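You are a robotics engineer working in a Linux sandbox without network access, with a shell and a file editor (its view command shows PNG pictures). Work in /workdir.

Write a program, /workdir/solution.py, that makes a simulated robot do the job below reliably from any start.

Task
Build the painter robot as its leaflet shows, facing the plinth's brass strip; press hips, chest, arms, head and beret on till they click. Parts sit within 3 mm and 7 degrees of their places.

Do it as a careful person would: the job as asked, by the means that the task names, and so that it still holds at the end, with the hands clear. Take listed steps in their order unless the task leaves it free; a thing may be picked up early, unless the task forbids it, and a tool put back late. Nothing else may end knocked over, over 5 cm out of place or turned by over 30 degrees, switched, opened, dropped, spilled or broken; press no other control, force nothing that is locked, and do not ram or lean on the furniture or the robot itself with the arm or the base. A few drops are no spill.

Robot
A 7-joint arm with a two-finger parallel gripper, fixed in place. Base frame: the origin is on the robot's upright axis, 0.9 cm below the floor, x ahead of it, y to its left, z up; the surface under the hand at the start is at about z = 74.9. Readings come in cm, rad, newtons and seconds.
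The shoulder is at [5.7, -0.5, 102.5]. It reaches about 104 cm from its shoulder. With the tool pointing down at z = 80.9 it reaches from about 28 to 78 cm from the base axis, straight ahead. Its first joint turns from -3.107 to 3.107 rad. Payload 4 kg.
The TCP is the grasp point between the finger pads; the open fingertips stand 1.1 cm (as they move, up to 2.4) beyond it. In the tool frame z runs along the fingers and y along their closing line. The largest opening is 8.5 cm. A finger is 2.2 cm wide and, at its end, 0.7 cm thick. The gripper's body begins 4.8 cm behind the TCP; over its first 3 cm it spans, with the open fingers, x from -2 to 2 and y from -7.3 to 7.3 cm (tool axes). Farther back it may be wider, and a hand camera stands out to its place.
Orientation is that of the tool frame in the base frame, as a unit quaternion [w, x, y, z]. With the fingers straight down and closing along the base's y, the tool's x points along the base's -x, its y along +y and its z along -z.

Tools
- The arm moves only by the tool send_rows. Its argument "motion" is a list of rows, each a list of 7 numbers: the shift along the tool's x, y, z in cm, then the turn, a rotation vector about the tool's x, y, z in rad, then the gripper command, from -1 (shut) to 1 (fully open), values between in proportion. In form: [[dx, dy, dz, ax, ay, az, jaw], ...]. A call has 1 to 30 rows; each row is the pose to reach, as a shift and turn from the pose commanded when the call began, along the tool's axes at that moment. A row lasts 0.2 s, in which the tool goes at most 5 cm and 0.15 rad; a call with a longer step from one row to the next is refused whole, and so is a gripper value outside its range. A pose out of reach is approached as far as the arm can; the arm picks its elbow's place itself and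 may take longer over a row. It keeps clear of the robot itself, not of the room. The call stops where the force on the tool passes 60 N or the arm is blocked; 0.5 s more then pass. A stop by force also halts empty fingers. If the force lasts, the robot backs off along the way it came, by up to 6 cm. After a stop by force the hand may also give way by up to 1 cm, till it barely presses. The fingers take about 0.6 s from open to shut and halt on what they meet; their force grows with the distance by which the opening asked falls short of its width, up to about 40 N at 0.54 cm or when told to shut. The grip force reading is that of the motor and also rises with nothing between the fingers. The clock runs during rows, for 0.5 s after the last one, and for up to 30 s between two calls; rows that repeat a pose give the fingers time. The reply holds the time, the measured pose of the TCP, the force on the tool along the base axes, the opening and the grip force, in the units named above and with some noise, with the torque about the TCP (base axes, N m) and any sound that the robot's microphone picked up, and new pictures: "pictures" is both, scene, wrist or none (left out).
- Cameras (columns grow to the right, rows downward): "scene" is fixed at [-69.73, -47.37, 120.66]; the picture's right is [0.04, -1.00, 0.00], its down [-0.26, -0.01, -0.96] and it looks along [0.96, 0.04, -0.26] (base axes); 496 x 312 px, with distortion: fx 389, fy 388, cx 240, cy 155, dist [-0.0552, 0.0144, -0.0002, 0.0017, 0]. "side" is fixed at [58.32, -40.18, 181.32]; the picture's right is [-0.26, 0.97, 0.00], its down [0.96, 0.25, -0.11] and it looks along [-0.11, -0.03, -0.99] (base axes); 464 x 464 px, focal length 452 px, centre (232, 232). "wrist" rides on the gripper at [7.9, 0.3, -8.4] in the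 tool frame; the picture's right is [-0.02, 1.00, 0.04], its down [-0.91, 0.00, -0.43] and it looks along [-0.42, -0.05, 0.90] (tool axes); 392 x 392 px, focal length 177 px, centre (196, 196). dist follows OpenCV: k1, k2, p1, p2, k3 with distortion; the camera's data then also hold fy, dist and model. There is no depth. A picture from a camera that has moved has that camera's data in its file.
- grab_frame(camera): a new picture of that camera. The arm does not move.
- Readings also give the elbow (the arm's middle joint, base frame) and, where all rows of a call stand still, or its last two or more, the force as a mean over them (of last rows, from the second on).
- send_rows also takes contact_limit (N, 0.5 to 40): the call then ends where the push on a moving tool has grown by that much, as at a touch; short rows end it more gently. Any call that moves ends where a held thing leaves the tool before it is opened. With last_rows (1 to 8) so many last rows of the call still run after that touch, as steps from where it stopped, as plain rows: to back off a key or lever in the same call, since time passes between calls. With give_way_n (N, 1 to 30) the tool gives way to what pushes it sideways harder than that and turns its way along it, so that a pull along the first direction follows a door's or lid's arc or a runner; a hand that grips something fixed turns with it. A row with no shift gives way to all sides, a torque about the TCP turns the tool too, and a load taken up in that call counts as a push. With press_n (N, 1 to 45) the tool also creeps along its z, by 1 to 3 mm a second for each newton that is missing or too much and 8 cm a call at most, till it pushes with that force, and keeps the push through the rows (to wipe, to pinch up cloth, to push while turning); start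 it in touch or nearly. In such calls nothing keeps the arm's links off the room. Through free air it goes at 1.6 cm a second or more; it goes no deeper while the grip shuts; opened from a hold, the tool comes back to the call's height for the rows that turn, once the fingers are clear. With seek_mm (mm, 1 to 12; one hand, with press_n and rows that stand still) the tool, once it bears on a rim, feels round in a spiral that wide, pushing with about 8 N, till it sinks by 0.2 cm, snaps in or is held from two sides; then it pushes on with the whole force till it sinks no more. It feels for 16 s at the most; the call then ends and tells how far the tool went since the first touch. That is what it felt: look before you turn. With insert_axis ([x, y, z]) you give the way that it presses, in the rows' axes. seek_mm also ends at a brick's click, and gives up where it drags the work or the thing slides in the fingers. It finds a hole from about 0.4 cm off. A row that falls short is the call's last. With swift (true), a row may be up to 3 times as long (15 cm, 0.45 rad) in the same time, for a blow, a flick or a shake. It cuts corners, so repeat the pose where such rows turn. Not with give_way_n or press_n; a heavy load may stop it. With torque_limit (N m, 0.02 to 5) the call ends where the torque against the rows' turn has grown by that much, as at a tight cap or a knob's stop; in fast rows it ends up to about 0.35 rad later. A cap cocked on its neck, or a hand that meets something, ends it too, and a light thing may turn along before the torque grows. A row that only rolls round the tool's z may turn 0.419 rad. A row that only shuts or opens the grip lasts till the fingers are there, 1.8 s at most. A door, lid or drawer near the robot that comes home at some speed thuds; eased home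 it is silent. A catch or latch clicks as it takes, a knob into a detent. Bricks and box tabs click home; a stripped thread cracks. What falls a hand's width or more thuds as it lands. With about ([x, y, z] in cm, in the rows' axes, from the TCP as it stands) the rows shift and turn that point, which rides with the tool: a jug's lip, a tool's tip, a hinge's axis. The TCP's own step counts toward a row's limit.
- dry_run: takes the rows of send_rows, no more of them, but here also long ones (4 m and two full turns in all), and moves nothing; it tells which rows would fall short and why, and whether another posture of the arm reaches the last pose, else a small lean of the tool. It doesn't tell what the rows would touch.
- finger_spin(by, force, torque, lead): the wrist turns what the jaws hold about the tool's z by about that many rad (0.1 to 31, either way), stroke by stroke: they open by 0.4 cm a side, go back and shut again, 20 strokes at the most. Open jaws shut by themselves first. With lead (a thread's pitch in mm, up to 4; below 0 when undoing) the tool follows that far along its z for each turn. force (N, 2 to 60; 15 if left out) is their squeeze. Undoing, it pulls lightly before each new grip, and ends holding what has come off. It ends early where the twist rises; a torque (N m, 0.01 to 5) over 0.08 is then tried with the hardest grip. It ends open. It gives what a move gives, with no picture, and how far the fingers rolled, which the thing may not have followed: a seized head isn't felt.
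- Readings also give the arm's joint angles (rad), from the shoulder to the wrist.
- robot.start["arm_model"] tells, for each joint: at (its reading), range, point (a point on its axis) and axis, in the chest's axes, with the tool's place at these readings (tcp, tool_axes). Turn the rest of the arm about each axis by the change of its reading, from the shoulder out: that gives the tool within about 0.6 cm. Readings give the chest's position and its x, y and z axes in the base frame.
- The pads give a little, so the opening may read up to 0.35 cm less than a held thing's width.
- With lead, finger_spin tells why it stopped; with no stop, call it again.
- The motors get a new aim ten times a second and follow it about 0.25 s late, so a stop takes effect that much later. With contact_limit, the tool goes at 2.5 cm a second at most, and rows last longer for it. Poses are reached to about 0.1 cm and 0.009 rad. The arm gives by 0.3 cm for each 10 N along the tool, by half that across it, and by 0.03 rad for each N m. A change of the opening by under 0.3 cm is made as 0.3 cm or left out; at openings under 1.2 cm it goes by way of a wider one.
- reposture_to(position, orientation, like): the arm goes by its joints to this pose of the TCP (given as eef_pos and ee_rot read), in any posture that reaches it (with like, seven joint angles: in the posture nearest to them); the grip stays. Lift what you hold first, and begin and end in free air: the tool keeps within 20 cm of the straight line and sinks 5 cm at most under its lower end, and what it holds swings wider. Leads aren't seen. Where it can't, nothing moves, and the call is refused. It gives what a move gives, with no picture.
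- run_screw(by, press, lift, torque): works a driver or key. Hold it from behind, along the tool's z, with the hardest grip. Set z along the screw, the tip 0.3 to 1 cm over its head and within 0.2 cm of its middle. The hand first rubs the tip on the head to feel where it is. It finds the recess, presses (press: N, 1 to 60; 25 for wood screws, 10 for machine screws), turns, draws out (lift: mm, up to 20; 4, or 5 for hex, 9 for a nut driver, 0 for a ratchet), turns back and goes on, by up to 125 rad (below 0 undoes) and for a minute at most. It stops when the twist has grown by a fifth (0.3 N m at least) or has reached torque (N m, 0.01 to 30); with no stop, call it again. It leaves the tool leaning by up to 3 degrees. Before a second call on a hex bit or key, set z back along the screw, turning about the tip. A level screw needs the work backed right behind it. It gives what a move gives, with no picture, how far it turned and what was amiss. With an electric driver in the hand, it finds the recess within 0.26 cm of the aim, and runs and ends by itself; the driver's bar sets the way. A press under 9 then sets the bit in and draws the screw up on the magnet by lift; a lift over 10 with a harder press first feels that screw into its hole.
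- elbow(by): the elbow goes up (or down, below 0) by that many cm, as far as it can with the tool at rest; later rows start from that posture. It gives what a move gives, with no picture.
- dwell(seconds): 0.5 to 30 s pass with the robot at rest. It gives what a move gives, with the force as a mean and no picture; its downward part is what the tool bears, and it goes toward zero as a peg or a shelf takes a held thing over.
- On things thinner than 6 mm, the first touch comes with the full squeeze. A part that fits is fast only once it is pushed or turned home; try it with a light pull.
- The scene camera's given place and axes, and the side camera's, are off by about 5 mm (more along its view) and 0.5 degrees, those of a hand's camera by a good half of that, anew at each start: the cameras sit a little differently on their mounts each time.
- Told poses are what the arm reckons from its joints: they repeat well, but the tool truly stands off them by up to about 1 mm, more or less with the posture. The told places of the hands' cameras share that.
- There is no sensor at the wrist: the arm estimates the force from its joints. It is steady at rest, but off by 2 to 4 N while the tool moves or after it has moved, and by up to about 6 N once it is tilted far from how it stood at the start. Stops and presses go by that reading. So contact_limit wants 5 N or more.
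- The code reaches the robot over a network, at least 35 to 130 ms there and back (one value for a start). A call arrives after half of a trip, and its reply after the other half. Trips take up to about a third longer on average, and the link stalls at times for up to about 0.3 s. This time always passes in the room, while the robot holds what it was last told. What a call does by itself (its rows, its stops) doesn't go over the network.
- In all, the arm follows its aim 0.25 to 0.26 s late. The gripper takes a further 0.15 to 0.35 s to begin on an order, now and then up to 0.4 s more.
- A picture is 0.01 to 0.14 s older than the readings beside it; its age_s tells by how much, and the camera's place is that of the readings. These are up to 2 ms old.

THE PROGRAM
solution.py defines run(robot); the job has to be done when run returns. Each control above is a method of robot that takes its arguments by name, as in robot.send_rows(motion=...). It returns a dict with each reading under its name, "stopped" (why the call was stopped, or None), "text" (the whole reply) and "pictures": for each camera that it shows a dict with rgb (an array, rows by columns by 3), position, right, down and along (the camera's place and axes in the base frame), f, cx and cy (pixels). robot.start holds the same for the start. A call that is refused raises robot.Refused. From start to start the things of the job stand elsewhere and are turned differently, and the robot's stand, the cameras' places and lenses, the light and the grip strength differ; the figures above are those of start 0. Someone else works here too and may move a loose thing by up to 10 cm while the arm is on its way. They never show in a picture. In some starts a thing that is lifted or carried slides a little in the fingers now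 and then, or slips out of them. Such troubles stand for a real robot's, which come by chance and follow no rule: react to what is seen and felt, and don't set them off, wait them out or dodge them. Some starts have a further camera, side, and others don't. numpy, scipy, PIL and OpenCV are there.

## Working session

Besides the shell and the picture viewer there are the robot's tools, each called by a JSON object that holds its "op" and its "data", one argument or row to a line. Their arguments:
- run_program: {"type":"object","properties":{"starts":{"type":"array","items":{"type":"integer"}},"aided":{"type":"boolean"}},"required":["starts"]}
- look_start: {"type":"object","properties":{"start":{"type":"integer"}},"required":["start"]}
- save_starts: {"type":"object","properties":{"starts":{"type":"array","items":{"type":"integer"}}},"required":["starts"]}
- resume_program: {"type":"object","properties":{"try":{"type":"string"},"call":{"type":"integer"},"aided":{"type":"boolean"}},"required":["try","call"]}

Start 0 reads:
time: 0.0
eef_pos: [44.4, -31.31, 103.74]
ee_rot: [0.0, 0.0, 1.0, 0.0]
force: [0.0, 0.0, 0.0]
ft_torque: [0.0, 0.0, 0.0]
finger_gap: 8.52
gripper_force: 0.0
joint angles: [-0.483, 0.464, 0.333, 1.299, -0.148, 1.405, -2.332]
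elbow: [22.49, -9.4, 140.0]
chest position: [0.0, 0.0, 102.47]
chest axes: [[1.0, -0.0002, 0.0], [0.0002, 1.0, 0.0], [0.0, 0.0, 1.0]]
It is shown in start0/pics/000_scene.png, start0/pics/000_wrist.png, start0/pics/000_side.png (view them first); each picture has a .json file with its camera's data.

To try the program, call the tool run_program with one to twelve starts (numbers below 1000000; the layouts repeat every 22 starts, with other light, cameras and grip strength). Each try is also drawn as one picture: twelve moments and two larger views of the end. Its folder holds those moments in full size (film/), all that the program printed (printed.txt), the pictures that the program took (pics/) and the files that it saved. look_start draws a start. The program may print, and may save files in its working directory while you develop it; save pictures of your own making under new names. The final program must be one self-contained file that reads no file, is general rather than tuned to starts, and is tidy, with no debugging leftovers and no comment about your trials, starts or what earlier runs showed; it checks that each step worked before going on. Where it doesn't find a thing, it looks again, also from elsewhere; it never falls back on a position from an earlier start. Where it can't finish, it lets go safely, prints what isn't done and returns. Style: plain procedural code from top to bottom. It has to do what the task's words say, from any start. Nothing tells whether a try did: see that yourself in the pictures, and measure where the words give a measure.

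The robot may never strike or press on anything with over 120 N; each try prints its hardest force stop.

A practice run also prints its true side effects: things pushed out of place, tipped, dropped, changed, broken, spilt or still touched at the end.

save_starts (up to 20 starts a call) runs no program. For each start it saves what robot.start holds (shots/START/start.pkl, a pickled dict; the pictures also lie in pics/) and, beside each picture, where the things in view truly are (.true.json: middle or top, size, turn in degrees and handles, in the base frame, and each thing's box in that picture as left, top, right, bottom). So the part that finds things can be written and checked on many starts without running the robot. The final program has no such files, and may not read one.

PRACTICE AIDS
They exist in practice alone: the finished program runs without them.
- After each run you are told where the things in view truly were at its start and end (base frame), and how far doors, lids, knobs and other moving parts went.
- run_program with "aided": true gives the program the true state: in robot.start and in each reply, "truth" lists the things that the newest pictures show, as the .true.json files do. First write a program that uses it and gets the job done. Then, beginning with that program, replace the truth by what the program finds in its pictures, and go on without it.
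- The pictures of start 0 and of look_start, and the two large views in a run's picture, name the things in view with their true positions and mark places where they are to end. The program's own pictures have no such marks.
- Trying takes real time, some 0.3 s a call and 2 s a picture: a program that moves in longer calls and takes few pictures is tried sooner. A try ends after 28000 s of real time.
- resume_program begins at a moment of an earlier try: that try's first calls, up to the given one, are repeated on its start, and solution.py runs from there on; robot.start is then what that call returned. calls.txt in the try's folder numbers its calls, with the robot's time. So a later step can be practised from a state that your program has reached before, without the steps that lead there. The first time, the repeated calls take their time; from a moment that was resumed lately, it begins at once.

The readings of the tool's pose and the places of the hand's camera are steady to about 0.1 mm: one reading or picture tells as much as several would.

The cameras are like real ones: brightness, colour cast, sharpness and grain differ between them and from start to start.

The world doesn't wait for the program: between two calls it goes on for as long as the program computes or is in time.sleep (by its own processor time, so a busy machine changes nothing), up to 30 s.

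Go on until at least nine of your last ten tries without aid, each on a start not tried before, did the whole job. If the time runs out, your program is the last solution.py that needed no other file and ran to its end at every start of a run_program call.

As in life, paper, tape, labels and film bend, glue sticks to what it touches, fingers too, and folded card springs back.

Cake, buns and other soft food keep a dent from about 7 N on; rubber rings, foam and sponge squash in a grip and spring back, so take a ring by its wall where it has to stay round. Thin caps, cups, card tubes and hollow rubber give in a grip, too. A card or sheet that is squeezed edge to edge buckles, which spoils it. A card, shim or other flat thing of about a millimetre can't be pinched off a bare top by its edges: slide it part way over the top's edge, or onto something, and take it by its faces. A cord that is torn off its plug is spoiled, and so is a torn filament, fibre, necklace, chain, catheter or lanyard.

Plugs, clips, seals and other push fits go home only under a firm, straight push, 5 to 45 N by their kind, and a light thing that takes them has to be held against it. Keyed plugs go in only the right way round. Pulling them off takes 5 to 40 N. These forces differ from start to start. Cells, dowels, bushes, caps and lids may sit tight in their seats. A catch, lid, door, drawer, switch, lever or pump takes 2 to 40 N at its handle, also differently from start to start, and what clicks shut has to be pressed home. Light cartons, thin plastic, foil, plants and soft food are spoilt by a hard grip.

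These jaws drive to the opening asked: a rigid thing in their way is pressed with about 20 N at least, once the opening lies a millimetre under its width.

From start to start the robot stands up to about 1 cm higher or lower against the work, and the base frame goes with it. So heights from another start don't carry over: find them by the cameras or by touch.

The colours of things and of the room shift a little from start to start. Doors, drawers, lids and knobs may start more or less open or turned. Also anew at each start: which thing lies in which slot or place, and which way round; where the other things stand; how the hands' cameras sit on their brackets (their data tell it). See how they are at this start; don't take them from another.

```bash
cd /workdir; ls -laR . | head -50; for f in start0/pics/*.json; do echo $f; cat $f; echo; done; nproc; free -g; python3 -c "import cv2, scipy, numpy; print(cv2.__version__, scipy.__version__, numpy.__version__)"; pip list 2>/dev/null
```

```text
.:
total 16
drwxr-xr-x  4 agent agent 4096 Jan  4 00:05 .
drwxr-xr-x 22 root  root  4096 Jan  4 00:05 ..
drwxr-xr-x  2 agent agent 4096 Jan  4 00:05 pics
drwxr-xr-x  3 agent agent 4096 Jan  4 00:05 start0

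./pics:
total 8
drwxr-xr-x 2 agent agent 4096 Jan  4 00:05 .
drwxr-xr-x 4 agent agent 4096 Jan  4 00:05 ..

./start0:
total 12
drwxr-xr-x 3 agent agent 4096 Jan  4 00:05 .
drwxr-xr-x 4 agent agent 4096 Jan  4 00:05 ..
drwxr-xr-x 2 agent agent 4096 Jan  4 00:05 pics

./start0/pics:
total 840
drwxr-xr-x 2 agent agent   4096 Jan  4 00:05 .
drwxr-xr-x 3 agent agent   4096 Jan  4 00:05 ..
-rw-r--r-- 1 agent agent    276 Jan  1  1970 000_scene.json
-rw-r--r-- 1 agent agent 209216 Jan  1  1970 000_scene.png
-rw-r--r-- 1 agent agent    196 Jan  1  1970 000_side.json
-rw-r--r-- 1 agent agent 357305 Jan  1  1970 000_side.png
-rw-r--r-- 1 agent agent    198 Jan  1  1970 000_wrist.json
-rw-r--r-- 1 agent agent 262173 Jan  1  1970 000_wrist.png
start0/pics/000_scene.json
{"position": [-69.73, -47.37, 120.66], "right": [0.0409, -0.9992, 0.0], "down": [-0.263, -0.0108, -0.9647], "along": [0.9639, 0.0394, -0.2632], "f": 389.0, "cx": 240.0, "cy": 155.0, "fy": 388.0, "dist": [-0.0552, 0.0144, -0.0002, 0.0017, 0], "model": "radial", "age_s": 0.083}
start0/pics/000_side.json
{"position": [58.32, -40.18, 181.32], "right": [-0.256, 0.9667, 0.0], "down": [0.9608, 0.2544, -0.1103], "along": [-0.1066, -0.0282, -0.9939], "f": 452.5, "cx": 232.0, "cy": 232.0, "age_s": 0.098}
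start0/pics/000_wrist.json
{"position": [36.45, -31.2, 112.21], "right": [0.0247, 0.9988, -0.0422], "down": [0.9053, -0.0044, 0.4246], "along": [0.4239, -0.0486, -0.9044], "f": 177.3, "cx": 196.0, "cy": 196.0, "age_s": 0.098}
2
               total        used        free      shared  buff/cache   available
Mem:               3           0           3           0           0           3
Swap:              0           0           0
4.12.0 1.16.1 2.3.5
```

View /workdir/start0/pics/000_scene.png

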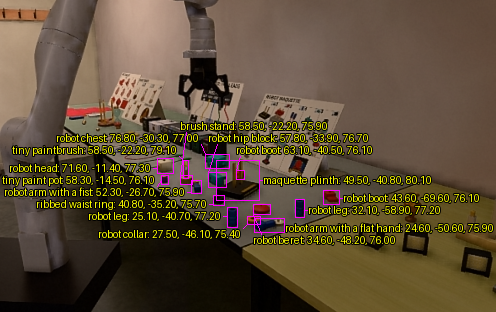

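View /workdir/start0/pics/000_wrist.png

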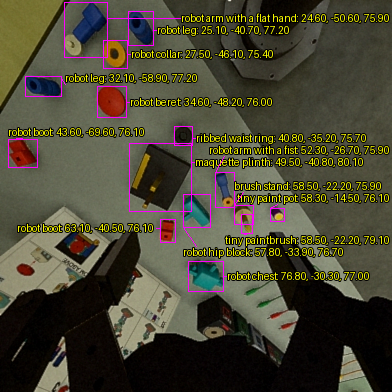

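View /workdir/start0/pics/000_side.png

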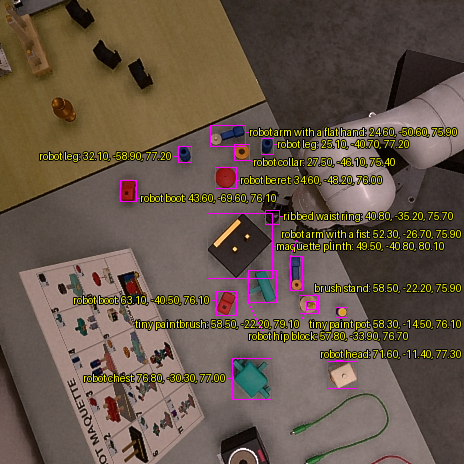

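{"op": "save_starts", "data": {
  "starts": [0,1,2,3,4,5,6,7,8,9]
}}

```text
shots/0: start.pkl, pics/000_scene.true.json, pics/000_wrist.true.json, pics/000_side.true.json
shots/1: start.pkl, pics/000_scene.true.json, pics/000_wrist.true.json, pics/000_side.true.json
shots/2: start.pkl, pics/000_scene.true.json, pics/000_wrist.true.json, pics/000_side.true.json
shots/3: start.pkl, pics/000_scene.true.json, pics/000_wrist.true.json, pics/000_side.true.json
shots/4: start.pkl, pics/000_scene.true.json, pics/000_wrist.true.json, pics/000_side.true.json
shots/5: start.pkl, pics/000_scene.true.json, pics/000_wrist.true.json, pics/000_side.true.json
shots/6: start.pkl, pics/000_scene.true.json, pics/000_wrist.true.json, pics/000_side.true.json
shots/7: start.pkl, pics/000_scene.true.json, pics/000_wrist.true.json, pics/000_side.true.json
shots/8: start.pkl, pics/000_scene.true.json, pics/000_wrist.true.json, pics/000_side.true.json
shots/9: start.pkl, pics/000_scene.true.json, pics/000_wrist.true.json, pics/000_side.true.json
```

{"op": "look_start", "data": {
  "start": 1
}}

```text
time: 0.0
eef_pos: [46.09, 9.14, 106.91]
ee_rot: [-0.001, -0.001, 1.0, 0.001]
force: [0.0, 0.0, 0.0]
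ft_torque: [0.0, 0.0, 0.0]
finger_gap: 8.53
gripper_force: 0.1
joint angles: [-0.468, 0.405, -1.021, 1.477, 0.344, 1.452, 2.585]
elbow: [20.01, -7.99, 141.41]
chest position: [0.0, 0.02, 102.48]
chest axes: [[1.0, 0.0, 0.0], [0.0, 1.0, 0.0], [0.0, 0.0, 1.0]]
pictures: runs/002_start1/pics/000_scene.png, runs/002_start1/pics/000_wrist.png, runs/002_start1/pics/000_side.png
```

```bash
cd /workdir; ls shots/0/pics; cat shots/0/pics/000_side.true.json; echo; python3 -c "
import pickle
s=pickle.load(open('shots/0/start.pkl','rb'))
for k,v in s.items():
    if k!='pictures': print(k,v)
for k,v in s['pictures'].items(): print(k,{a:(b if a!='rgb' else b.shape) for a,b in v.items()})
"
```

```text
000_scene.json
000_scene.png
000_scene.true.json
000_side.json
000_side.png
000_side.true.json
000_wrist.json
000_wrist.png
000_wrist.true.json
{"time_s": 0.0, "things": [{"name": "maquette plinth", "centre": [49.5, -40.8, 80.1], "size": [12.0, 9.5, 10.4], "yaw": -29.0, "tilt": 0, "foot_top_z": [74.9, 85.4], "box": [207, 213, 272, 278]}, {"name": "robot boot", "centre": [63.1, -40.5, 76.1], "size": [3.0, 4.9, 2.4], "yaw": -100.0, "tilt": 0, "foot_top_z": [74.9, 77.3], "box": [216, 291, 236, 315]}, {"name": "robot leg", "centre": [25.1, -40.7, 77.2], "size": [2.5, 2.4, 4.6], "yaw": 122.0, "tilt": 0, "foot_top_z": [74.9, 79.5], "box": [261, 138, 273, 154]}, {"name": "robot boot", "centre": [43.6, -69.6, 76.1], "size": [3.0, 4.9, 2.4], "yaw": -78.0, "tilt": 0, "foot_top_z": [74.9, 77.3], "box": [120, 180, 136, 201]}, {"name": "robot leg", "centre": [32.1, -58.9, 77.2], "size": [2.5, 2.4, 4.6], "yaw": -128.0, "tilt": 0, "foot_top_z": [74.9, 79.5], "box": [178, 146, 191, 162]}, {"name": "ribbed waist ring", "centre": [40.8, -35.2, 75.7], "size": [3.4, 3.2, 1.6], "yaw": -178.0, "tilt": 0,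 "foot_top_z": [74.9, 76.5], "box": [265, 210, 279, 224]}, {"name": "robot collar", "centre": [27.5, -46.1, 75.4], "size": [3.6, 3.4, 1.0], "yaw": 83.0, "tilt": 0, "foot_top_z": [74.9, 75.9], "box": [234, 144, 249, 160]}, {"name": "tiny paint pot", "centre": [58.3, -14.5, 76.1], "size": [2.2, 2.2, 2.4], "yaw": -105.0, "tilt": 0, "foot_top_z": [74.9, 77.3], "box": [335, 307, 347, 317]}, {"name": "tiny paintbrush", "centre": [58.5, -22.2, 79.1], "size": [1.4, 1.4, 7.6], "yaw": 137.0, "tilt": 0, "foot_top_z": [75.3, 82.9], "box": [306, 301, 316, 309]}, {"name": "robot hip block", "centre": [57.8, -33.9, 76.7], "size": [7.0, 3.6, 5.2], "yaw": 36.0, "tilt": 90, "foot_top_z": [74.9, 78.5], "box": [248, 270, 276, 302]}, {"name": "robot chest", "centre": [76.8, -30.3, 77.0], "size": [10.8, 4.2, 7.4], "yaw": -121.0, "tilt": 90, "foot_top_z": [74.9, 79.1], "box": [232, 358, 271, 399]}, {"name": "robot arm with a fist", "centre": [52.3, -26.7, 75.9], "size": [2.4, 7.7, 2.0], "yaw": 107.0, "tilt": 0, "foot_top_z": [74.9, 76.9], "box": [290, 256, 302, 290]}, {"name": "robot arm with a flat hand", "centre": [24.6, -50.6, 75.9], "size": [2.8, 8.4, 2.0], "yaw": 33.0, "tilt": 0, "foot_top_z": [74.9, 76.9], "box": [210, 125, 245, 146]}, {"name": "robot head", "centre": [71.6, -11.4, 77.3], "size": [5.4, 4.0, 4.8], "yaw": 129.0, "tilt": 0, "foot_top_z": [74.9, 79.7], "box": [327, 361, 357, 388]}, {"name": "robot beret", "centre": [34.6, -48.2, 76.0], "size": [5.0, 5.0, 2.2], "yaw": 10.0, "tilt": 0, "foot_top_z": [74.9, 77.1], "box": [215, 167, 236, 188]}, {"name": "brush stand", "centre": [58.5, -22.2, 75.9], "size": [4.0, 3.8, 2.0], "yaw": 49.0, "tilt": 0, "foot_top_z": [74.9, 76.9], "box": [299, 295, 318, 313]}]}
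stopped None
text time: 0.0
eef_pos: [44.4, -31.31, 103.74]
ee_rot: [0.0, 0.0, 1.0, 0.0]
force: [0.0, 0.0, 0.0]
ft_torque: [0.0, 0.0, 0.0]
finger_gap: 8.52
gripper_force: 0.0
joint angles: [-0.483, 0.464, 0.333, 1.299, -0.148, 1.405, -2.332]
elbow: [22.49, -9.4, 140.0]
chest position: [0.0, 0.0, 102.47]
chest axes: [[1.0, -0.0002, 0.0], [0.0002, 1.0, 0.0], [0.0, 0.0, 1.0]]
time 0.0
eef_pos [44.4, -31.31, 103.74]
ee_rot [0.0, 0.0, 1.0, 0.0]
force [0.0, 0.0, 0.0]
ft_torque [0.0, 0.0, 0.0]
finger_gap 8.52
gripper_force 0.0
joint angles [-0.483, 0.464, 0.333, 1.299, -0.148, 1.405, -2.332]
elbow [22.49, -9.4, 140.0]
chest position [0.0, 0.0, 102.47]
chest axes [[1.0, -0.0002, 0.0], [0.0002, 1.0, 0.0], [0.0, 0.0, 1.0]]
arm_model {'at': [-0.48415, 0.46338, 0.33336, 1.29852, -0.14888, 1.40429, -2.33246], 'range': [[-3.05433, 3.05433], [-2.19911, 2.19911], [-3.05433, 3.05433], [0.03491, 2.53073], [-3.05433, 3.05433], [-2.04204, 2.04204], [-3.05433, 3.05433]], 'point': [[6.0, 0.0, -12.84], [5.75, -0.48, 0.0], [13.78, -5.42, 18.82], [22.55, -9.35, 37.54], [37.17, -23.78, 33.98], [44.39, -31.33, 32.22], [44.4, -31.31, 15.48]], 'axis': [[0.0, 0.0, 1.0], [0.4654, 0.8851, 0.0], [-0.3957, 0.2081, -0.8945], [0.6989, 0.7001, -0.1463], [-0.6803, 0.7138, 0.1663], [0.7239, 0.6899, -0.0001], [0.0005, -0.0004, 1.0]], 'slides': [False, False, False, False, False, False, False], 'tcp': [44.39, -31.3, 1.27], 'tool_axes': [[-1.0, 0.0003, 0.0005], [0.0003, 1.0, 0.0004], [-0.0005, 0.0004, -1.0]]}
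scene {'position': array([-69.73, -47.37, 120.66]), 'right': array([ 0.0409, -0.9992,  0.    ]), 'down': array([-0.263 , -0.0108, -0.9647]), 'along': array([ 0.9639,  0.0394, -0.2632]), 'f': 389.0, 'cx': 240.0, 'cy': 155.0, 'fy': 388.0, 'dist': array([-0.0552,  0.0144, -0.0002,  0.0017,  0.    ]), 'model': 'radial', 'age_s': 0.083, 'rgb': (312, 496, 3)}
wrist {'position': array([ 36.45, -31.2 , 112.21]), 'right': array([ 0.0247,  0.9988, -0.0422]), 'down': array([ 0.9053, -0.0044,  0.4246]), 'along': array([ 0.4239, -0.0486, -0.9044]), 'f': 177.3, 'cx': 196.0, 'cy': 196.0, 'age_s': 0.098, 'rgb': (392, 392, 3)}
side {'position': array([ 58.32, -40.18, 181.32]), 'right': array([-0.256 ,  0.9667,  0.    ]), 'down': array([ 0.9608,  0.2544, -0.1103]), 'along': array([-0.1066, -0.0282, -0.9939]), 'f': 452.5, 'cx': 232.0, 'cy': 232.0, 'age_s': 0.098, 'rgb': (464, 464, 3)}
```

View /workdir/runs/002_start1/pics/000_scene.png

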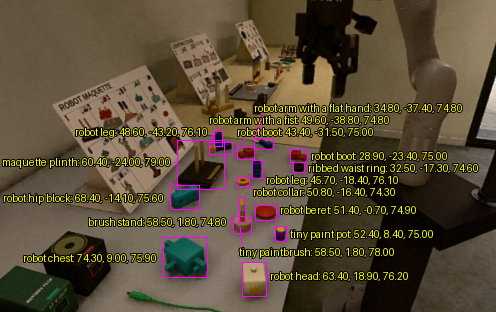

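View /workdir/runs/002_start1/pics/000_side.png

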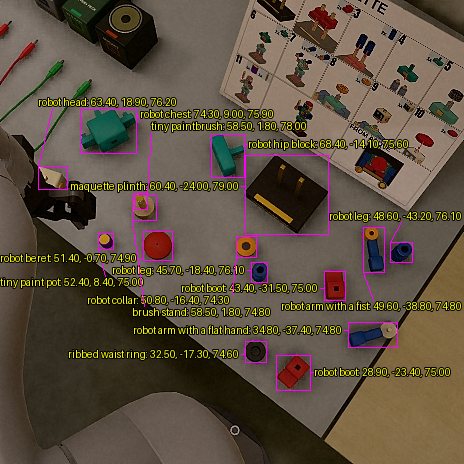

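{"op": "save_starts", "data": {
  "starts": [10,11,12,13,14,15,16,17,18,19,20,21]
}}

```text
shots/10: start.pkl, pics/000_scene.true.json, pics/000_wrist.true.json, pics/000_side.true.json
shots/11: start.pkl, pics/000_scene.true.json, pics/000_wrist.true.json, pics/000_side.true.json
shots/12: start.pkl, pics/000_scene.true.json, pics/000_wrist.true.json, pics/000_side.true.json
shots/13: start.pkl, pics/000_scene.true.json, pics/000_wrist.true.json, pics/000_side.true.json
shots/14: start.pkl, pics/000_scene.true.json, pics/000_wrist.true.json, pics/000_side.true.json
shots/15: start.pkl, pics/000_scene.true.json, pics/000_wrist.true.json, pics/000_side.true.json
shots/16: start.pkl, pics/000_scene.true.json, pics/000_wrist.true.json, pics/000_side.true.json
shots/17: start.pkl, pics/000_scene.true.json, pics/000_wrist.true.json, pics/000_side.true.json
shots/18: start.pkl, pics/000_scene.true.json, pics/000_wrist.true.json, pics/000_side.true.json
shots/19: start.pkl, pics/000_scene.true.json, pics/000_wrist.true.json, pics/000_side.true.json
shots/20: start.pkl, pics/000_scene.true.json, pics/000_wrist.true.json, pics/000_side.true.json
shots/21: start.pkl, pics/000_scene.true.json, pics/000_wrist.true.json, pics/000_side.true.json
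```

```bash
cd /workdir; cat > lay.py <<'E'
import pickle, json, numpy as np, glob
for i in range(22):
    s=pickle.load(open(f'shots/{i}/start.pkl','rb'))
    print('==',i,s['eef_pos'],s['joint angles'],{k:(v['rgb'].shape[:2],v['f'],list(map(float,np.round(v['position'])))) for k,v in s['pictures'].items()})
    T={}
    for f in glob.glob(f'shots/{i}/pics/*.true.json'):
        for t in json.load(open(f))['things']:
            T[(t['name'],tuple(t['centre']))]=t
    print('; '.join(f"{t['name'].replace('robot ','')} {t['centre'][0]},{t['centre'][1]} y{t['yaw']:.0f} t{t['tilt']}" for k,t in sorted(T.items())))
E
python3 lay.py
python3 -c "
from PIL import Image
import glob
W=Image.new('RGB',(464*4,464*3))
for k,i in enumerate(range(12)):
    W.paste(Image.open(f'shots/{i}/pics/000_side.png').resize((464,464)),(464*(k%4),464*(k//4)))
W.save('pics/sides.png')
Image.open('shots/1/pics/000_side.png').crop((210,0,464,220)).resize((1270,1100),Image.LANCZOS).save('pics/leaf1.png')
"
```

```text
== 0 [44.4, -31.31, 103.74] [-0.483, 0.464, 0.333, 1.299, -0.148, 1.405, -2.332] {'scene': ((312, 496), 389.0, [-70.0, -47.0, 121.0]), 'wrist': ((392, 392), 177.3, [36.0, -31.0, 112.0]), 'side': ((464, 464), 452.5, [58.0, -40.0, 181.0])}
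brush stand 58.5,-22.2 y49 t0; maquette plinth 49.5,-40.8 y-29 t0; ribbed waist ring 40.8,-35.2 y-178 t0; arm with a fist 52.3,-26.7 y107 t0; arm with a flat hand 24.6,-50.6 y33 t0; beret 34.6,-48.2 y10 t0; boot 43.6,-69.6 y-78 t0; boot 63.1,-40.5 y-100 t0; chest 76.8,-30.3 y-121 t90; collar 27.5,-46.1 y83 t0; head 71.6,-11.4 y129 t0; hip block 57.8,-33.9 y36 t90; leg 25.1,-40.7 y122 t0; leg 32.1,-58.9 y-128 t0; tiny paint pot 58.3,-14.5 y-105 t0; tiny paintbrush 58.5,-22.2 y137 t0
== 1 [46.09, 9.14, 106.91] [-0.468, 0.405, -1.021, 1.477, 0.344, 1.452, 2.585] {'scene': ((312, 496), 348.1, [83.0, 61.0, 123.0]), 'wrist': ((392, 392), 149.1, [38.0, 10.0, 115.0]), 'side': ((464, 464), 563.9, [25.0, -13.0, 171.0])}
brush stand 58.5,1.8 y76 t0; maquette plinth 60.4,-24.0 y-129 t0; ribbed waist ring 32.5,-17.3 y48 t0; arm with a fist 49.6,-38.8 y94 t0; arm with a flat hand 34.8,-37.4 y14 t0; beret 51.4,-0.7 y102 t0; boot 28.9,-23.4 y-134 t0; boot 43.4,-31.5 y89 t0; chest 74.3,9.0 y119 t90; collar 50.8,-16.4 y153 t0; head 63.4,18.9 y70 t0; hip block 68.4,-14.1 y19 t90; leg 45.7,-18.4 y175 t0; leg 48.6,-43.2 y-121 t0; tiny paint pot 52.4,8.4 y-122 t0; tiny paintbrush 58.5,1.8 y-89 t0
== 2 [39.94, -24.27, 110.05] [-0.321, 0.253, 0.41, 1.403, -0.099, 1.506, -2.412] {'scene': ((312, 496), 368.6, [-3.0, -83.0, 107.0]), 'wrist': ((392, 392), 181.4, [32.0, -24.0, 118.0]), 'side': ((464, 464), 503.2, [79.0, -32.0, 174.0])}
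maquette plinth 58.7,-26.2 y-141 t0; ribbed waist ring 70.4,9.5 y70 t0; arm with a fist 37.1,-37.8 y53 t0; arm with a flat hand 39.3,-52.2 y44 t0; beret 49.2,-48.1 y-88 t0; boot 46.9,-16.2 y1 t0; boot 54.7,-12.6 y-166 t0; chest 55.1,-2.8 y180 t90; collar 40.2,-30.5 y-92 t0; head 26.8,-35.5 y-33 t0; hip block 74.0,-8.3 y-44 t90; leg 37.4,-17.3 y83 t0; leg 46.1,-8.3 y-100 t0; tiny paint pot 31.3,-45.9 y-52 t0; tiny paintbrush 66.7,-2.7 y15 t0
== 3 [44.69, -19.6, 103.48] [-0.019, 0.344, 0.641, 1.534, -0.208, 1.333, -2.461] {'scene': ((312, 496), 392.9, [70.0, -63.0, 109.0]), 'wrist': ((392, 392), 185.1, [36.0, -20.0, 112.0]), 'side': ((464, 464), 435.5, [25.0, 24.0, 177.0])}
maquette plinth 54.0,19.8 y-21 t0; ribbed waist ring 19.9,38.7 y69 t0; arm with a fist 41.5,8.9 y-13 t0; arm with a flat hand 63.7,-2.0 y109 t0; beret 78.0,5.7 y44 t0; boot 58.3,7.8 y-129 t0; boot 68.6,13.0 y79 t0; chest 60.2,30.5 y129 t90; collar 55.8,1.4 y-137 t0; head 69.8,23.3 y110 t0; hip block 49.0,50.0 y-11 t90; leg 40.3,27.8 y-46 t0; leg 46.0,2.6 y17 t0; tiny paint pot 40.8,47.8 y60 t0; tiny paintbrush 32.9,28.9 y-111 t0
== 4 [47.2, -22.36, 105.65] [-0.049, 0.429, 0.712, 1.361, -0.278, 1.449, -2.393] {'scene': ((312, 496), 389.0, [-28.0, -17.0, 123.0]), 'wrist': ((392, 392), 167.8, [40.0, -22.0, 114.0]), 'side': ((464, 464), 470.6, [64.0, -36.0, 177.0])}
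brush stand 72.5,-5.9 y63 t0; maquette plinth 49.1,-23.9 y37 t0; ribbed waist ring 60.3,-14.4 y-134 t0; arm with a fist 68.9,-12.4 y114 t0; arm with a flat hand 36.3,-32.6 y-128 t0; beret 48.8,-8.5 y99 t0; boot 60.9,-33.1 y-81 t0; boot 78.8,-2.7 y21 t0; chest 74.0,-20.7 y-159 t90; collar 56.5,-42.1 y-134 t0; head 35.7,-22.9 y-10 t0; hip block 28.5,-33.9 y-180 t90; leg 41.4,-56.3 y-116 t0; leg 43.6,-39.9 y63 t0; tiny paint pot 49.1,-49.8 y-35 t0; tiny paintbrush 72.5,-5.9 y-53 t0
== 5 [23.31, -39.63, 103.01] [-1.159, 0.314, 0.005, 1.532, -0.002, 1.295, -1.979] {'scene': ((312, 496), 412.9, [76.0, 30.0, 108.0]), 'wrist': ((392, 392), 185.4, [16.0, -40.0, 112.0]), 'side': ((464, 464), 403.3, [19.0, -61.0, 180.0])}
brush stand 44.5,-45.8 y38 t0; maquette plinth 22.8,-43.5 y-7 t0; ribbed waist ring 23.1,-54.3 y65 t0; arm with a fist 3.2,-35.7 y128 t0; arm with a flat hand 2.2,-44.5 y-45 t0; beret 13.8,-35.0 y-180 t0; boot 24.3,-59.8 y-105 t0; boot 42.2,-63.3 y-126 t0; chest 41.2,-35.1 y31 t90; collar 57.5,-54.1 y148 t0; head -7.4,-51.0 y141 t0; hip block 57.2,-29.7 y-173 t90; leg -0.4,-59.0 y-142 t0; leg 13.2,-47.2 y76 t0; tiny paint pot 9.5,-56.2 y-86 t0; tiny paintbrush 44.5,-45.8 y125 t0
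== 6 [30.88, -34.07, 108.32] [-0.942, 0.264, -0.002, 1.429, 0.0, 1.449, -2.201] {'scene': ((312, 496), 404.8, [-42.0, -7.0, 114.0]), 'wrist': ((392, 392), 170.8, [23.0, -35.0, 117.0]), 'side': ((464, 464), 392.4, [23.0, -36.0, 179.0])}
brush stand 57.0,-35.3 y39 t0; maquette plinth 26.8,-50.7 y-77 t0; ribbed waist ring 21.3,-40.8 y-34 t0; arm with a fist 21.9,-64.7 y-161 t0; arm with a flat hand 7.4,-59.1 y30 t0; beret 15.6,-41.0 y-120 t0; boot 18.7,-56.0 y99 t0; boot 41.5,-64.0 y-146 t0; chest 46.1,-38.6 y85 t90; collar 63.2,-37.3 y110 t0; head 15.1,-49.1 y-162 t0; hip block 29.4,-38.9 y-5 t90; leg 39.8,-69.2 y141 t0; leg 52.6,-56.0 y73 t0; tiny paint pot 3.0,-50.7 y150 t0; tiny paintbrush 57.0,-35.3 y40 t0
== 7 [15.32, -43.31, 103.38] [-1.358, 0.335, 0.005, 1.489, 0.0, 1.318, -1.778] {'scene': ((312, 496), 392.9, [125.0, 19.0, 116.0]), 'wrist': ((392, 392), 159.8, [7.0, -43.0, 112.0]), 'side': ((464, 464), 480.0, [32.0, -23.0, 174.0])}
maquette plinth 34.5,-58.4 y-19 t0; ribbed waist ring 7.8,-42.6 y62 t0; arm with a fist 56.0,-61.5 y80 t0; arm with a flat hand 47.0,-55.6 y-34 t0; beret 50.3,-42.7 y-105 t0; boot 14.7,-37.1 y-111 t0; boot 36.3,-39.0 y37 t0; chest 17.2,-46.9 y-69 t90; collar 16.9,-54.9 y31 t0; head 1.8,-45.0 y142 t0; hip block -0.3,-51.6 y-42 t90; leg 9.2,-56.5 y84 t0; leg 27.0,-34.3 y-110 t0; tiny paint pot 43.7,-33.1 y77 t0; tiny paintbrush 56.3,-34.6 y66 t0
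== 8 [52.67, -13.3, 101.84] [0.182, 0.506, 0.759, 1.395, -0.347, 1.377, -2.562] {'scene': ((312, 496), 400.8, [75.0, 63.0, 120.0]), 'wrist': ((392, 392), 183.9, [45.0, -14.0, 110.0]), 'side': ((464, 464), 558.3, [17.0, -13.0, 178.0])}
brush stand 62.6,2.3 y28 t0; maquette plinth 51.8,-18.6 y-137 t0; ribbed waist ring 47.9,-56.5 y-71 t0; arm with a fist 53.7,-33.2 y144 t0; arm with a flat hand 43.0,-36.7 y164 t0; beret 60.3,-5.4 y55 t0; boot 51.8,-2.3 y-141 t0; boot 79.8,-12.7 y-61 t0; chest 64.7,-13.1 y22 t90; collar 38.3,-53.2 y-1 t0; head 42.8,-8.5 y-17 t0; hip block 39.2,-23.0 y-32 t90; leg 24.5,-25.2 y-102 t0; leg 32.8,-31.7 y-39 t0; tiny paint pot 25.4,-33.4 y139 t0; tiny paintbrush 62.6,2.3 y135 t0
== 9 [35.2, -39.98, 100.76] [-0.649, 0.492, 0.478, 1.375, -0.225, 1.328, -2.009] {'scene': ((312, 496), 400.8, [58.0, 70.0, 111.0]), 'wrist': ((392, 392), 153.1, [27.0, -40.0, 109.0]), 'side': ((464, 464), 381.2, [38.0, -14.0, 180.0])}
bronze urn 37.9,-72.5 y44 t0; maquette plinth 61.3,-24.8 y-33 t0; ribbed waist ring 49.1,-42.6 y-101 t0; arm with a fist 73.6,-4.9 y126 t0; arm with a flat hand 44.4,-46.6 y174 t0; beret 73.2,5.8 y63 t0; boot 48.4,-29.9 y86 t0; boot 53.2,-35.0 y-92 t0; chest 72.2,-14.8 y-24 t90; collar 67.2,10.6 y-9 t0; head 33.9,-35.6 y-75 t0; hip block 56.3,-5.4 y2 t90; leg 31.5,-25.3 y-39 t0; leg 52.9,-17.8 y157 t0; tiny paint pot 39.9,-25.8 y115 t0; tiny paintbrush 59.2,5.4 y75 t0
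== 10 [1.51, -44.18, 106.6] [-1.656, 0.323, 0.028, 1.401, -0.009, 1.419, -1.461] {'scene': ((312, 496), 404.8, [-77.0, 14.0, 122.0]), 'wrist': ((392, 392), 147.4, [-7.0, -45.0, 115.0]), 'side': ((464, 464), 477.4, [31.0, -26.0, 180.0])}
brush stand 8.9,-46.6 y23 t0; maquette plinth 28.8,-60.6 y-1 t0; ribbed waist ring 12.2,-62.6 y-84 t0; arm with a fist 50.2,-40.7 y-75 t0; arm with a flat hand 17.1,-66.9 y7 t0; beret 19.8,-40.9 y160 t0; boot 28.4,-40.4 y111 t0; boot 44.5,-61.8 y-49 t0; chest 53.6,-64.6 y93 t90; collar 4.4,-76.9 y54 t0; head 49.6,-46.8 y-159 t0; hip block 41.8,-53.5 y29 t90; leg 6.5,-58.6 y70 t0; leg 40.9,-39.9 y103 t0; tiny paint pot 12.5,-57.7 y163 t0; tiny paintbrush 9.8,-44.2 y143 t0
== 11 [34.47, -30.39, 107.8] [-0.819, 0.255, 0.002, 1.457, 0.002, 1.431, -2.32] {'scene': ((312, 496), 328.2, [-13.0, -50.0, 119.0]), 'wrist': ((392, 392), 171.5, [27.0, -31.0, 116.0]), 'side': ((464, 464), 586.4, [52.0, -19.0, 170.0])}
brush stand 63.1,-22.1 y33 t0; maquette plinth 66.7,-39.4 y-37 t0; ribbed waist ring 52.3,-55.1 y-131 t0; arm with a fist 54.4,-33.6 y-54 t0; arm with a flat hand 32.8,-39.2 y-112 t0; beret 45.9,-25.7 y14 t0; boot 53.2,-21.2 y1 t0; boot 72.7,-28.1 y-178 t0; chest 81.4,-21.3 y-153 t90; collar 49.3,-50.8 y41 t0; head 55.8,-9.9 y-143 t0; hip block 42.5,-48.7 y-83 t90; leg 44.9,-36.6 y102 t0; leg 47.0,-17.0 y38 t0; tiny paint pot 76.3,-33.8 y130 t0; tiny paintbrush 63.1,-22.1 y-21 t0
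== 12 [-18.1, -33.01, 104.41] [-2.204, 0.25, 0.002, 1.574, -0.002, 1.316, -0.934] {'scene': ((312, 496), 396.8, [69.0, 13.0, 117.0]), 'wrist': ((392, 392), 166.7, [-26.0, -33.0, 113.0]), 'side': ((464, 464), 504.4, [0.0, -25.0, 173.0])}
maquette plinth 16.1,-60.0 y180 t0; ribbed waist ring -2.7,-50.1 y-46 t0; arm with a fist 7.3,-50.5 y-140 t0; arm with a flat hand 0.5,-58.1 y22 t0; beret 40.8,-71.6 y95 t0; boot 12.1,-69.1 y-98 t0; boot 22.3,-72.4 y174 t0; chest 44.8,-58.6 y-130 t90; collar 12.9,-43.4 y59 t0; head -0.7,-71.8 y-116 t0; hip block 33.0,-67.3 y62 t90; leg 15.8,-50.2 y175 t0; leg 22.6,-48.9 y-6 t0; tiny paint pot 7.2,-74.7 y144 t0; tiny paintbrush 40.0,-46.7 y114 t0
== 13 [41.55, 15.08, 101.94] [-0.234, 0.319, -0.838, 1.681, 0.248, 1.253, 2.482] {'scene': ((312, 496), 396.5, [16.0, -52.0, 106.0]), 'wrist': ((392, 392), 175.5, [34.0, 16.0, 110.0]), 'side': ((464, 464), 522.8, [17.0, 38.0, 169.0])}
maquette plinth 46.2,20.5 y82 t0; ribbed waist ring 64.7,7.4 y-90 t0; arm with a fist 46.1,-2.2 y121 t0; arm with a flat hand 39.3,-8.3 y-93 t0; beret 38.6,42.0 y79 t0; boot 48.8,31.4 y-126 t0; boot 49.9,51.0 y85 t0; chest 61.7,45.6 y58 t90; collar 60.3,22.6 y-45 t0; head 54.7,-7.7 y-87 t0; hip block 65.8,28.8 y-8 t90; leg 35.1,5.6 y-129 t0; leg 51.2,5.3 y45 t0; tiny paint pot 57.8,10.7 y70 t0; tiny paintbrush 48.5,58.2 y-131 t0
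== 14 [50.71, 0.31, 104.67] [-0.663, 0.574, -1.154, 1.417, 0.522, 1.482, 2.669] {'scene': ((312, 496), 407.4, [-33.0, -44.0, 108.0]), 'wrist': ((392, 392), 172.9, [42.0, 1.0, 113.0]), 'side': ((464, 464), 464.0, [58.0, -28.0, 178.0])}
brush stand 51.1,1.8 y91 t0; maquette plinth 47.9,-33.6 y149 t0; ribbed waist ring 53.4,-11.8 y35 t0; arm with a fist 22.3,-29.8 y-7 t0; arm with a flat hand 46.5,-8.2 y84 t0; beret 38.8,-18.5 y-50 t0; boot 49.3,-53.4 y125 t0; boot 67.9,5.9 y-6 t0; chest 66.6,-25.0 y29 t90; collar 36.7,-49.1 y155 t0; head 35.3,-42.9 y-173 t0; hip block 66.5,-4.4 y-157 t90; leg 27.7,-20.8 y-128 t0; leg 55.9,-17.7 y-46 t0; tiny paint pot 29.8,-33.0 y80 t0; tiny paintbrush 51.1,1.8 y91 t0
== 15 [30.41, -34.48, 106.54] [-0.949, 0.272, 0.012, 1.477, -0.003, 1.395, -2.182] {'scene': ((312, 496), 384.8, [58.0, 72.0, 124.0]), 'wrist': ((392, 392), 185.7, [23.0, -34.0, 115.0]), 'side': ((464, 464), 503.7, [42.0, 9.0, 177.0])}
maquette plinth 54.9,-5.8 y94 t0; mini lamp 29.7,-58.7 y-176 t0; ribbed waist ring 73.7,14.2 y-88 t0; arm with a fist 48.7,-44.8 y-58 t0; arm with a flat hand 31.2,-39.4 y-109 t0; beret 64.0,-16.1 y-47 t0; boot 69.0,0.5 y118 t0; boot 78.2,-4.9 y-48 t0; chest 55.7,-19.3 y111 t90; collar 49.1,-28.8 y-43 t0; head 34.5,-20.1 y124 t0; hip block 41.4,-27.6 y-6 t90; leg 71.9,8.1 y-95 t0; leg 89.9,0.8 y19 t0; tiny paint pot 48.5,-20.6 y-168 t0; tiny paintbrush 63.3,10.5 y174 t0
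== 16 [20.84, -37.03, 103.9] [-1.157, 0.229, 0.044, 1.618, -0.009, 1.293, -1.939] {'scene': ((312, 496), 372.5, [-18.0, -73.0, 109.0]), 'wrist': ((392, 392), 167.5, [13.0, -38.0, 112.0]), 'side': ((464, 464), 436.5, [42.0, 21.0, 176.0])}
maquette plinth 74.9,-4.6 y36 t0; mini lamp 13.2,-62.5 y-106 t0; ribbed waist ring 65.6,-14.1 y-164 t0; arm with a fist 53.4,-23.5 y141 t0; arm with a flat hand 29.0,-29.5 y32 t0; beret 46.5,-21.2 y-131 t0; boot 30.6,-17.6 y42 t0; boot 46.5,-37.6 y-36 t0; chest 55.7,-10.7 y125 t90; collar 19.4,-23.0 y45 t0; head 37.7,-26.4 y102 t0; hip block 65.6,13.8 y-176 t90; leg 42.2,-6.6 y125 t0; leg 49.2,-16.4 y10 t0; tiny paint pot 56.7,-32.8 y135 t0; tiny paintbrush 69.8,4.7 y42 t0
== 17 [15.79, -43.17, 100.17] [-1.335, 0.358, 0.021, 1.564, -0.007, 1.222, -1.784] {'scene': ((312, 496), 392.9, [-35.0, -32.0, 114.0]), 'wrist': ((392, 392), 156.2, [8.0, -44.0, 109.0]), 'side': ((464, 464), 392.0, [28.0, -11.0, 178.0])}
maquette plinth 29.8,-35.7 y154 t0; mini lamp 29.8,-61.4 y-84 t0; ribbed waist ring 55.0,-31.4 y-61 t0; arm with a fist 47.7,-37.6 y81 t0; arm with a flat hand 49.4,-48.4 y58 t0; beret 47.6,-17.4 y-43 t0; boot 63.4,-19.6 y28 t0; boot 73.3,-22.5 y-15 t0; chest 58.3,-0.5 y-131 t90; collar 77.3,-9.1 y57 t0; head 63.3,-10.0 y-180 t0; hip block 79.7,1.6 y129 t90; leg 57.4,-46.6 y-146 t0; leg 67.3,-29.7 y-18 t0; tiny paint pot 47.8,-29.2 y52 t0; tiny paintbrush 72.1,-3.4 y-95 t0
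== 18 [35.31, -25.29, 99.85] [-0.532, 0.236, 0.225, 1.752, -0.054, 1.161, -2.361] {'scene': ((312, 496), 366.5, [95.0, 40.0, 118.0]), 'wrist': ((392, 392), 181.0, [27.0, -26.0, 109.0]), 'side': ((464, 464), 511.5, [53.0, -36.0, 178.0])}
brush stand 55.7,-3.2 y26 t0; maquette plinth 46.0,-24.1 y-163 t0; ribbed waist ring 70.7,-8.9 y-7 t0; arm with a fist 19.5,-42.5 y82 t0; arm with a flat hand 39.5,-58.1 y156 t0; beret 52.0,-32.5 y-18 t0; boot 25.0,-28.5 y37 t0; boot 64.7,-24.4 y-165 t0; chest 40.8,-11.7 y93 t90; collar 37.0,-28.6 y104 t0; head 18.5,-34.0 y-166 t0; hip block 77.4,-22.6 y81 t90; leg 15.5,-29.8 y-128 t0; leg 26.1,-48.6 y-32 t0; tiny paint pot 39.3,-39.4 y71 t0; tiny paintbrush 55.7,-3.2 y149 t0
== 19 [34.03, -30.89, 101.83] [-0.824, 0.286, 0.019, 1.611, -0.009, 1.244, -2.293] {'scene': ((312, 496), 396.8, [65.0, 50.0, 113.0]), 'wrist': ((392, 392), 173.6, [26.0, -31.0, 110.0]), 'side': ((464, 464), 468.4, [50.0, 1.0, 169.0])}
maquette plinth 62.3,-37.3 y-138 t0; ribbed waist ring 39.8,-56.7 y-126 t0; arm with a fist 39.8,-35.2 y-80 t0; arm with a flat hand 35.3,-45.0 y-137 t0; beret 52.3,-22.7 y156 t0; boot 51.4,-43.4 y108 t0; boot 56.9,-16.9 y158 t0; chest 69.8,-25.9 y65 t90; collar 82.7,-30.5 y112 t0; head 76.7,-34.1 y129 t0; hip block 47.5,-57.2 y-126 t90; leg 32.4,-37.6 y-82 t0; leg 41.7,-28.2 y-172 t0; tiny paint pot 53.7,-32.5 y26 t0; tiny paintbrush 78.2,-15.4 y33 t0
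== 20 [31.49, -38.03, 105.63] [-0.73, 0.365, 0.377, 1.391, -0.134, 1.408, -2.037] {'scene': ((312, 496), 377.6, [-38.0, -29.0, 120.0]), 'wrist': ((392, 392), 160.8, [23.0, -38.0, 114.0]), 'side': ((464, 464), 569.1, [36.0, 6.0, 175.0])}
maquette plinth 55.1,-22.3 y-27 t0; mini lamp 22.4,-60.0 y-148 t0; ribbed waist ring 33.7,-20.1 y65 t0; arm with a fist 42.4,-43.5 y-104 t0; arm with a flat hand 33.0,-31.1 y132 t0; beret 45.2,-13.9 y45 t0; boot 46.0,-6.3 y-99 t0; boot 55.2,-12.2 y-55 t0; chest 68.8,-15.7 y112 t90; collar 19.5,-31.9 y-162 t0; head 64.9,-6.5 y-142 t0; hip block 49.7,-40.4 y-52 t0; leg 25.4,-24.3 y-120 t0; leg 35.9,-24.1 y5 t0; tiny paint pot 40.2,-52.5 y167 t0; tiny paintbrush 59.2,4.5 y-96 t0
== 21 [31.12, -33.83, 107.31] [-0.932, 0.267, 0.003, 1.457, 0.0, 1.417, -2.206] {'scene': ((312, 496), 368.9, [-41.0, -41.0, 113.0]), 'wrist': ((392, 392), 186.0, [24.0, -34.0, 116.0]), 'side': ((464, 464), 551.7, [52.0, -36.0, 172.0])}
maquette plinth 34.5,-55.6 y177 t0; ribbed waist ring 9.0,-60.3 y167 t0; arm with a fist 10.7,-47.8 y147 t0; arm with a flat hand 12.3,-38.2 y-65 t0; beret 27.4,-45.7 y-13 t0; boot 16.3,-55.8 y-46 t0; boot 33.1,-44.5 y-4 t0; chest 62.5,-67.7 y-65 t90; collar 36.6,-65.1 y141 t0; head 20.9,-63.3 y-143 t0; hip block 48.3,-52.1 y-84 t90; leg 34.0,-36.9 y-33 t0; leg 45.9,-67.2 y-42 t0; tiny paint pot 58.1,-43.3 y157 t0; tiny paintbrush 67.3,-40.8 y100 t0
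```

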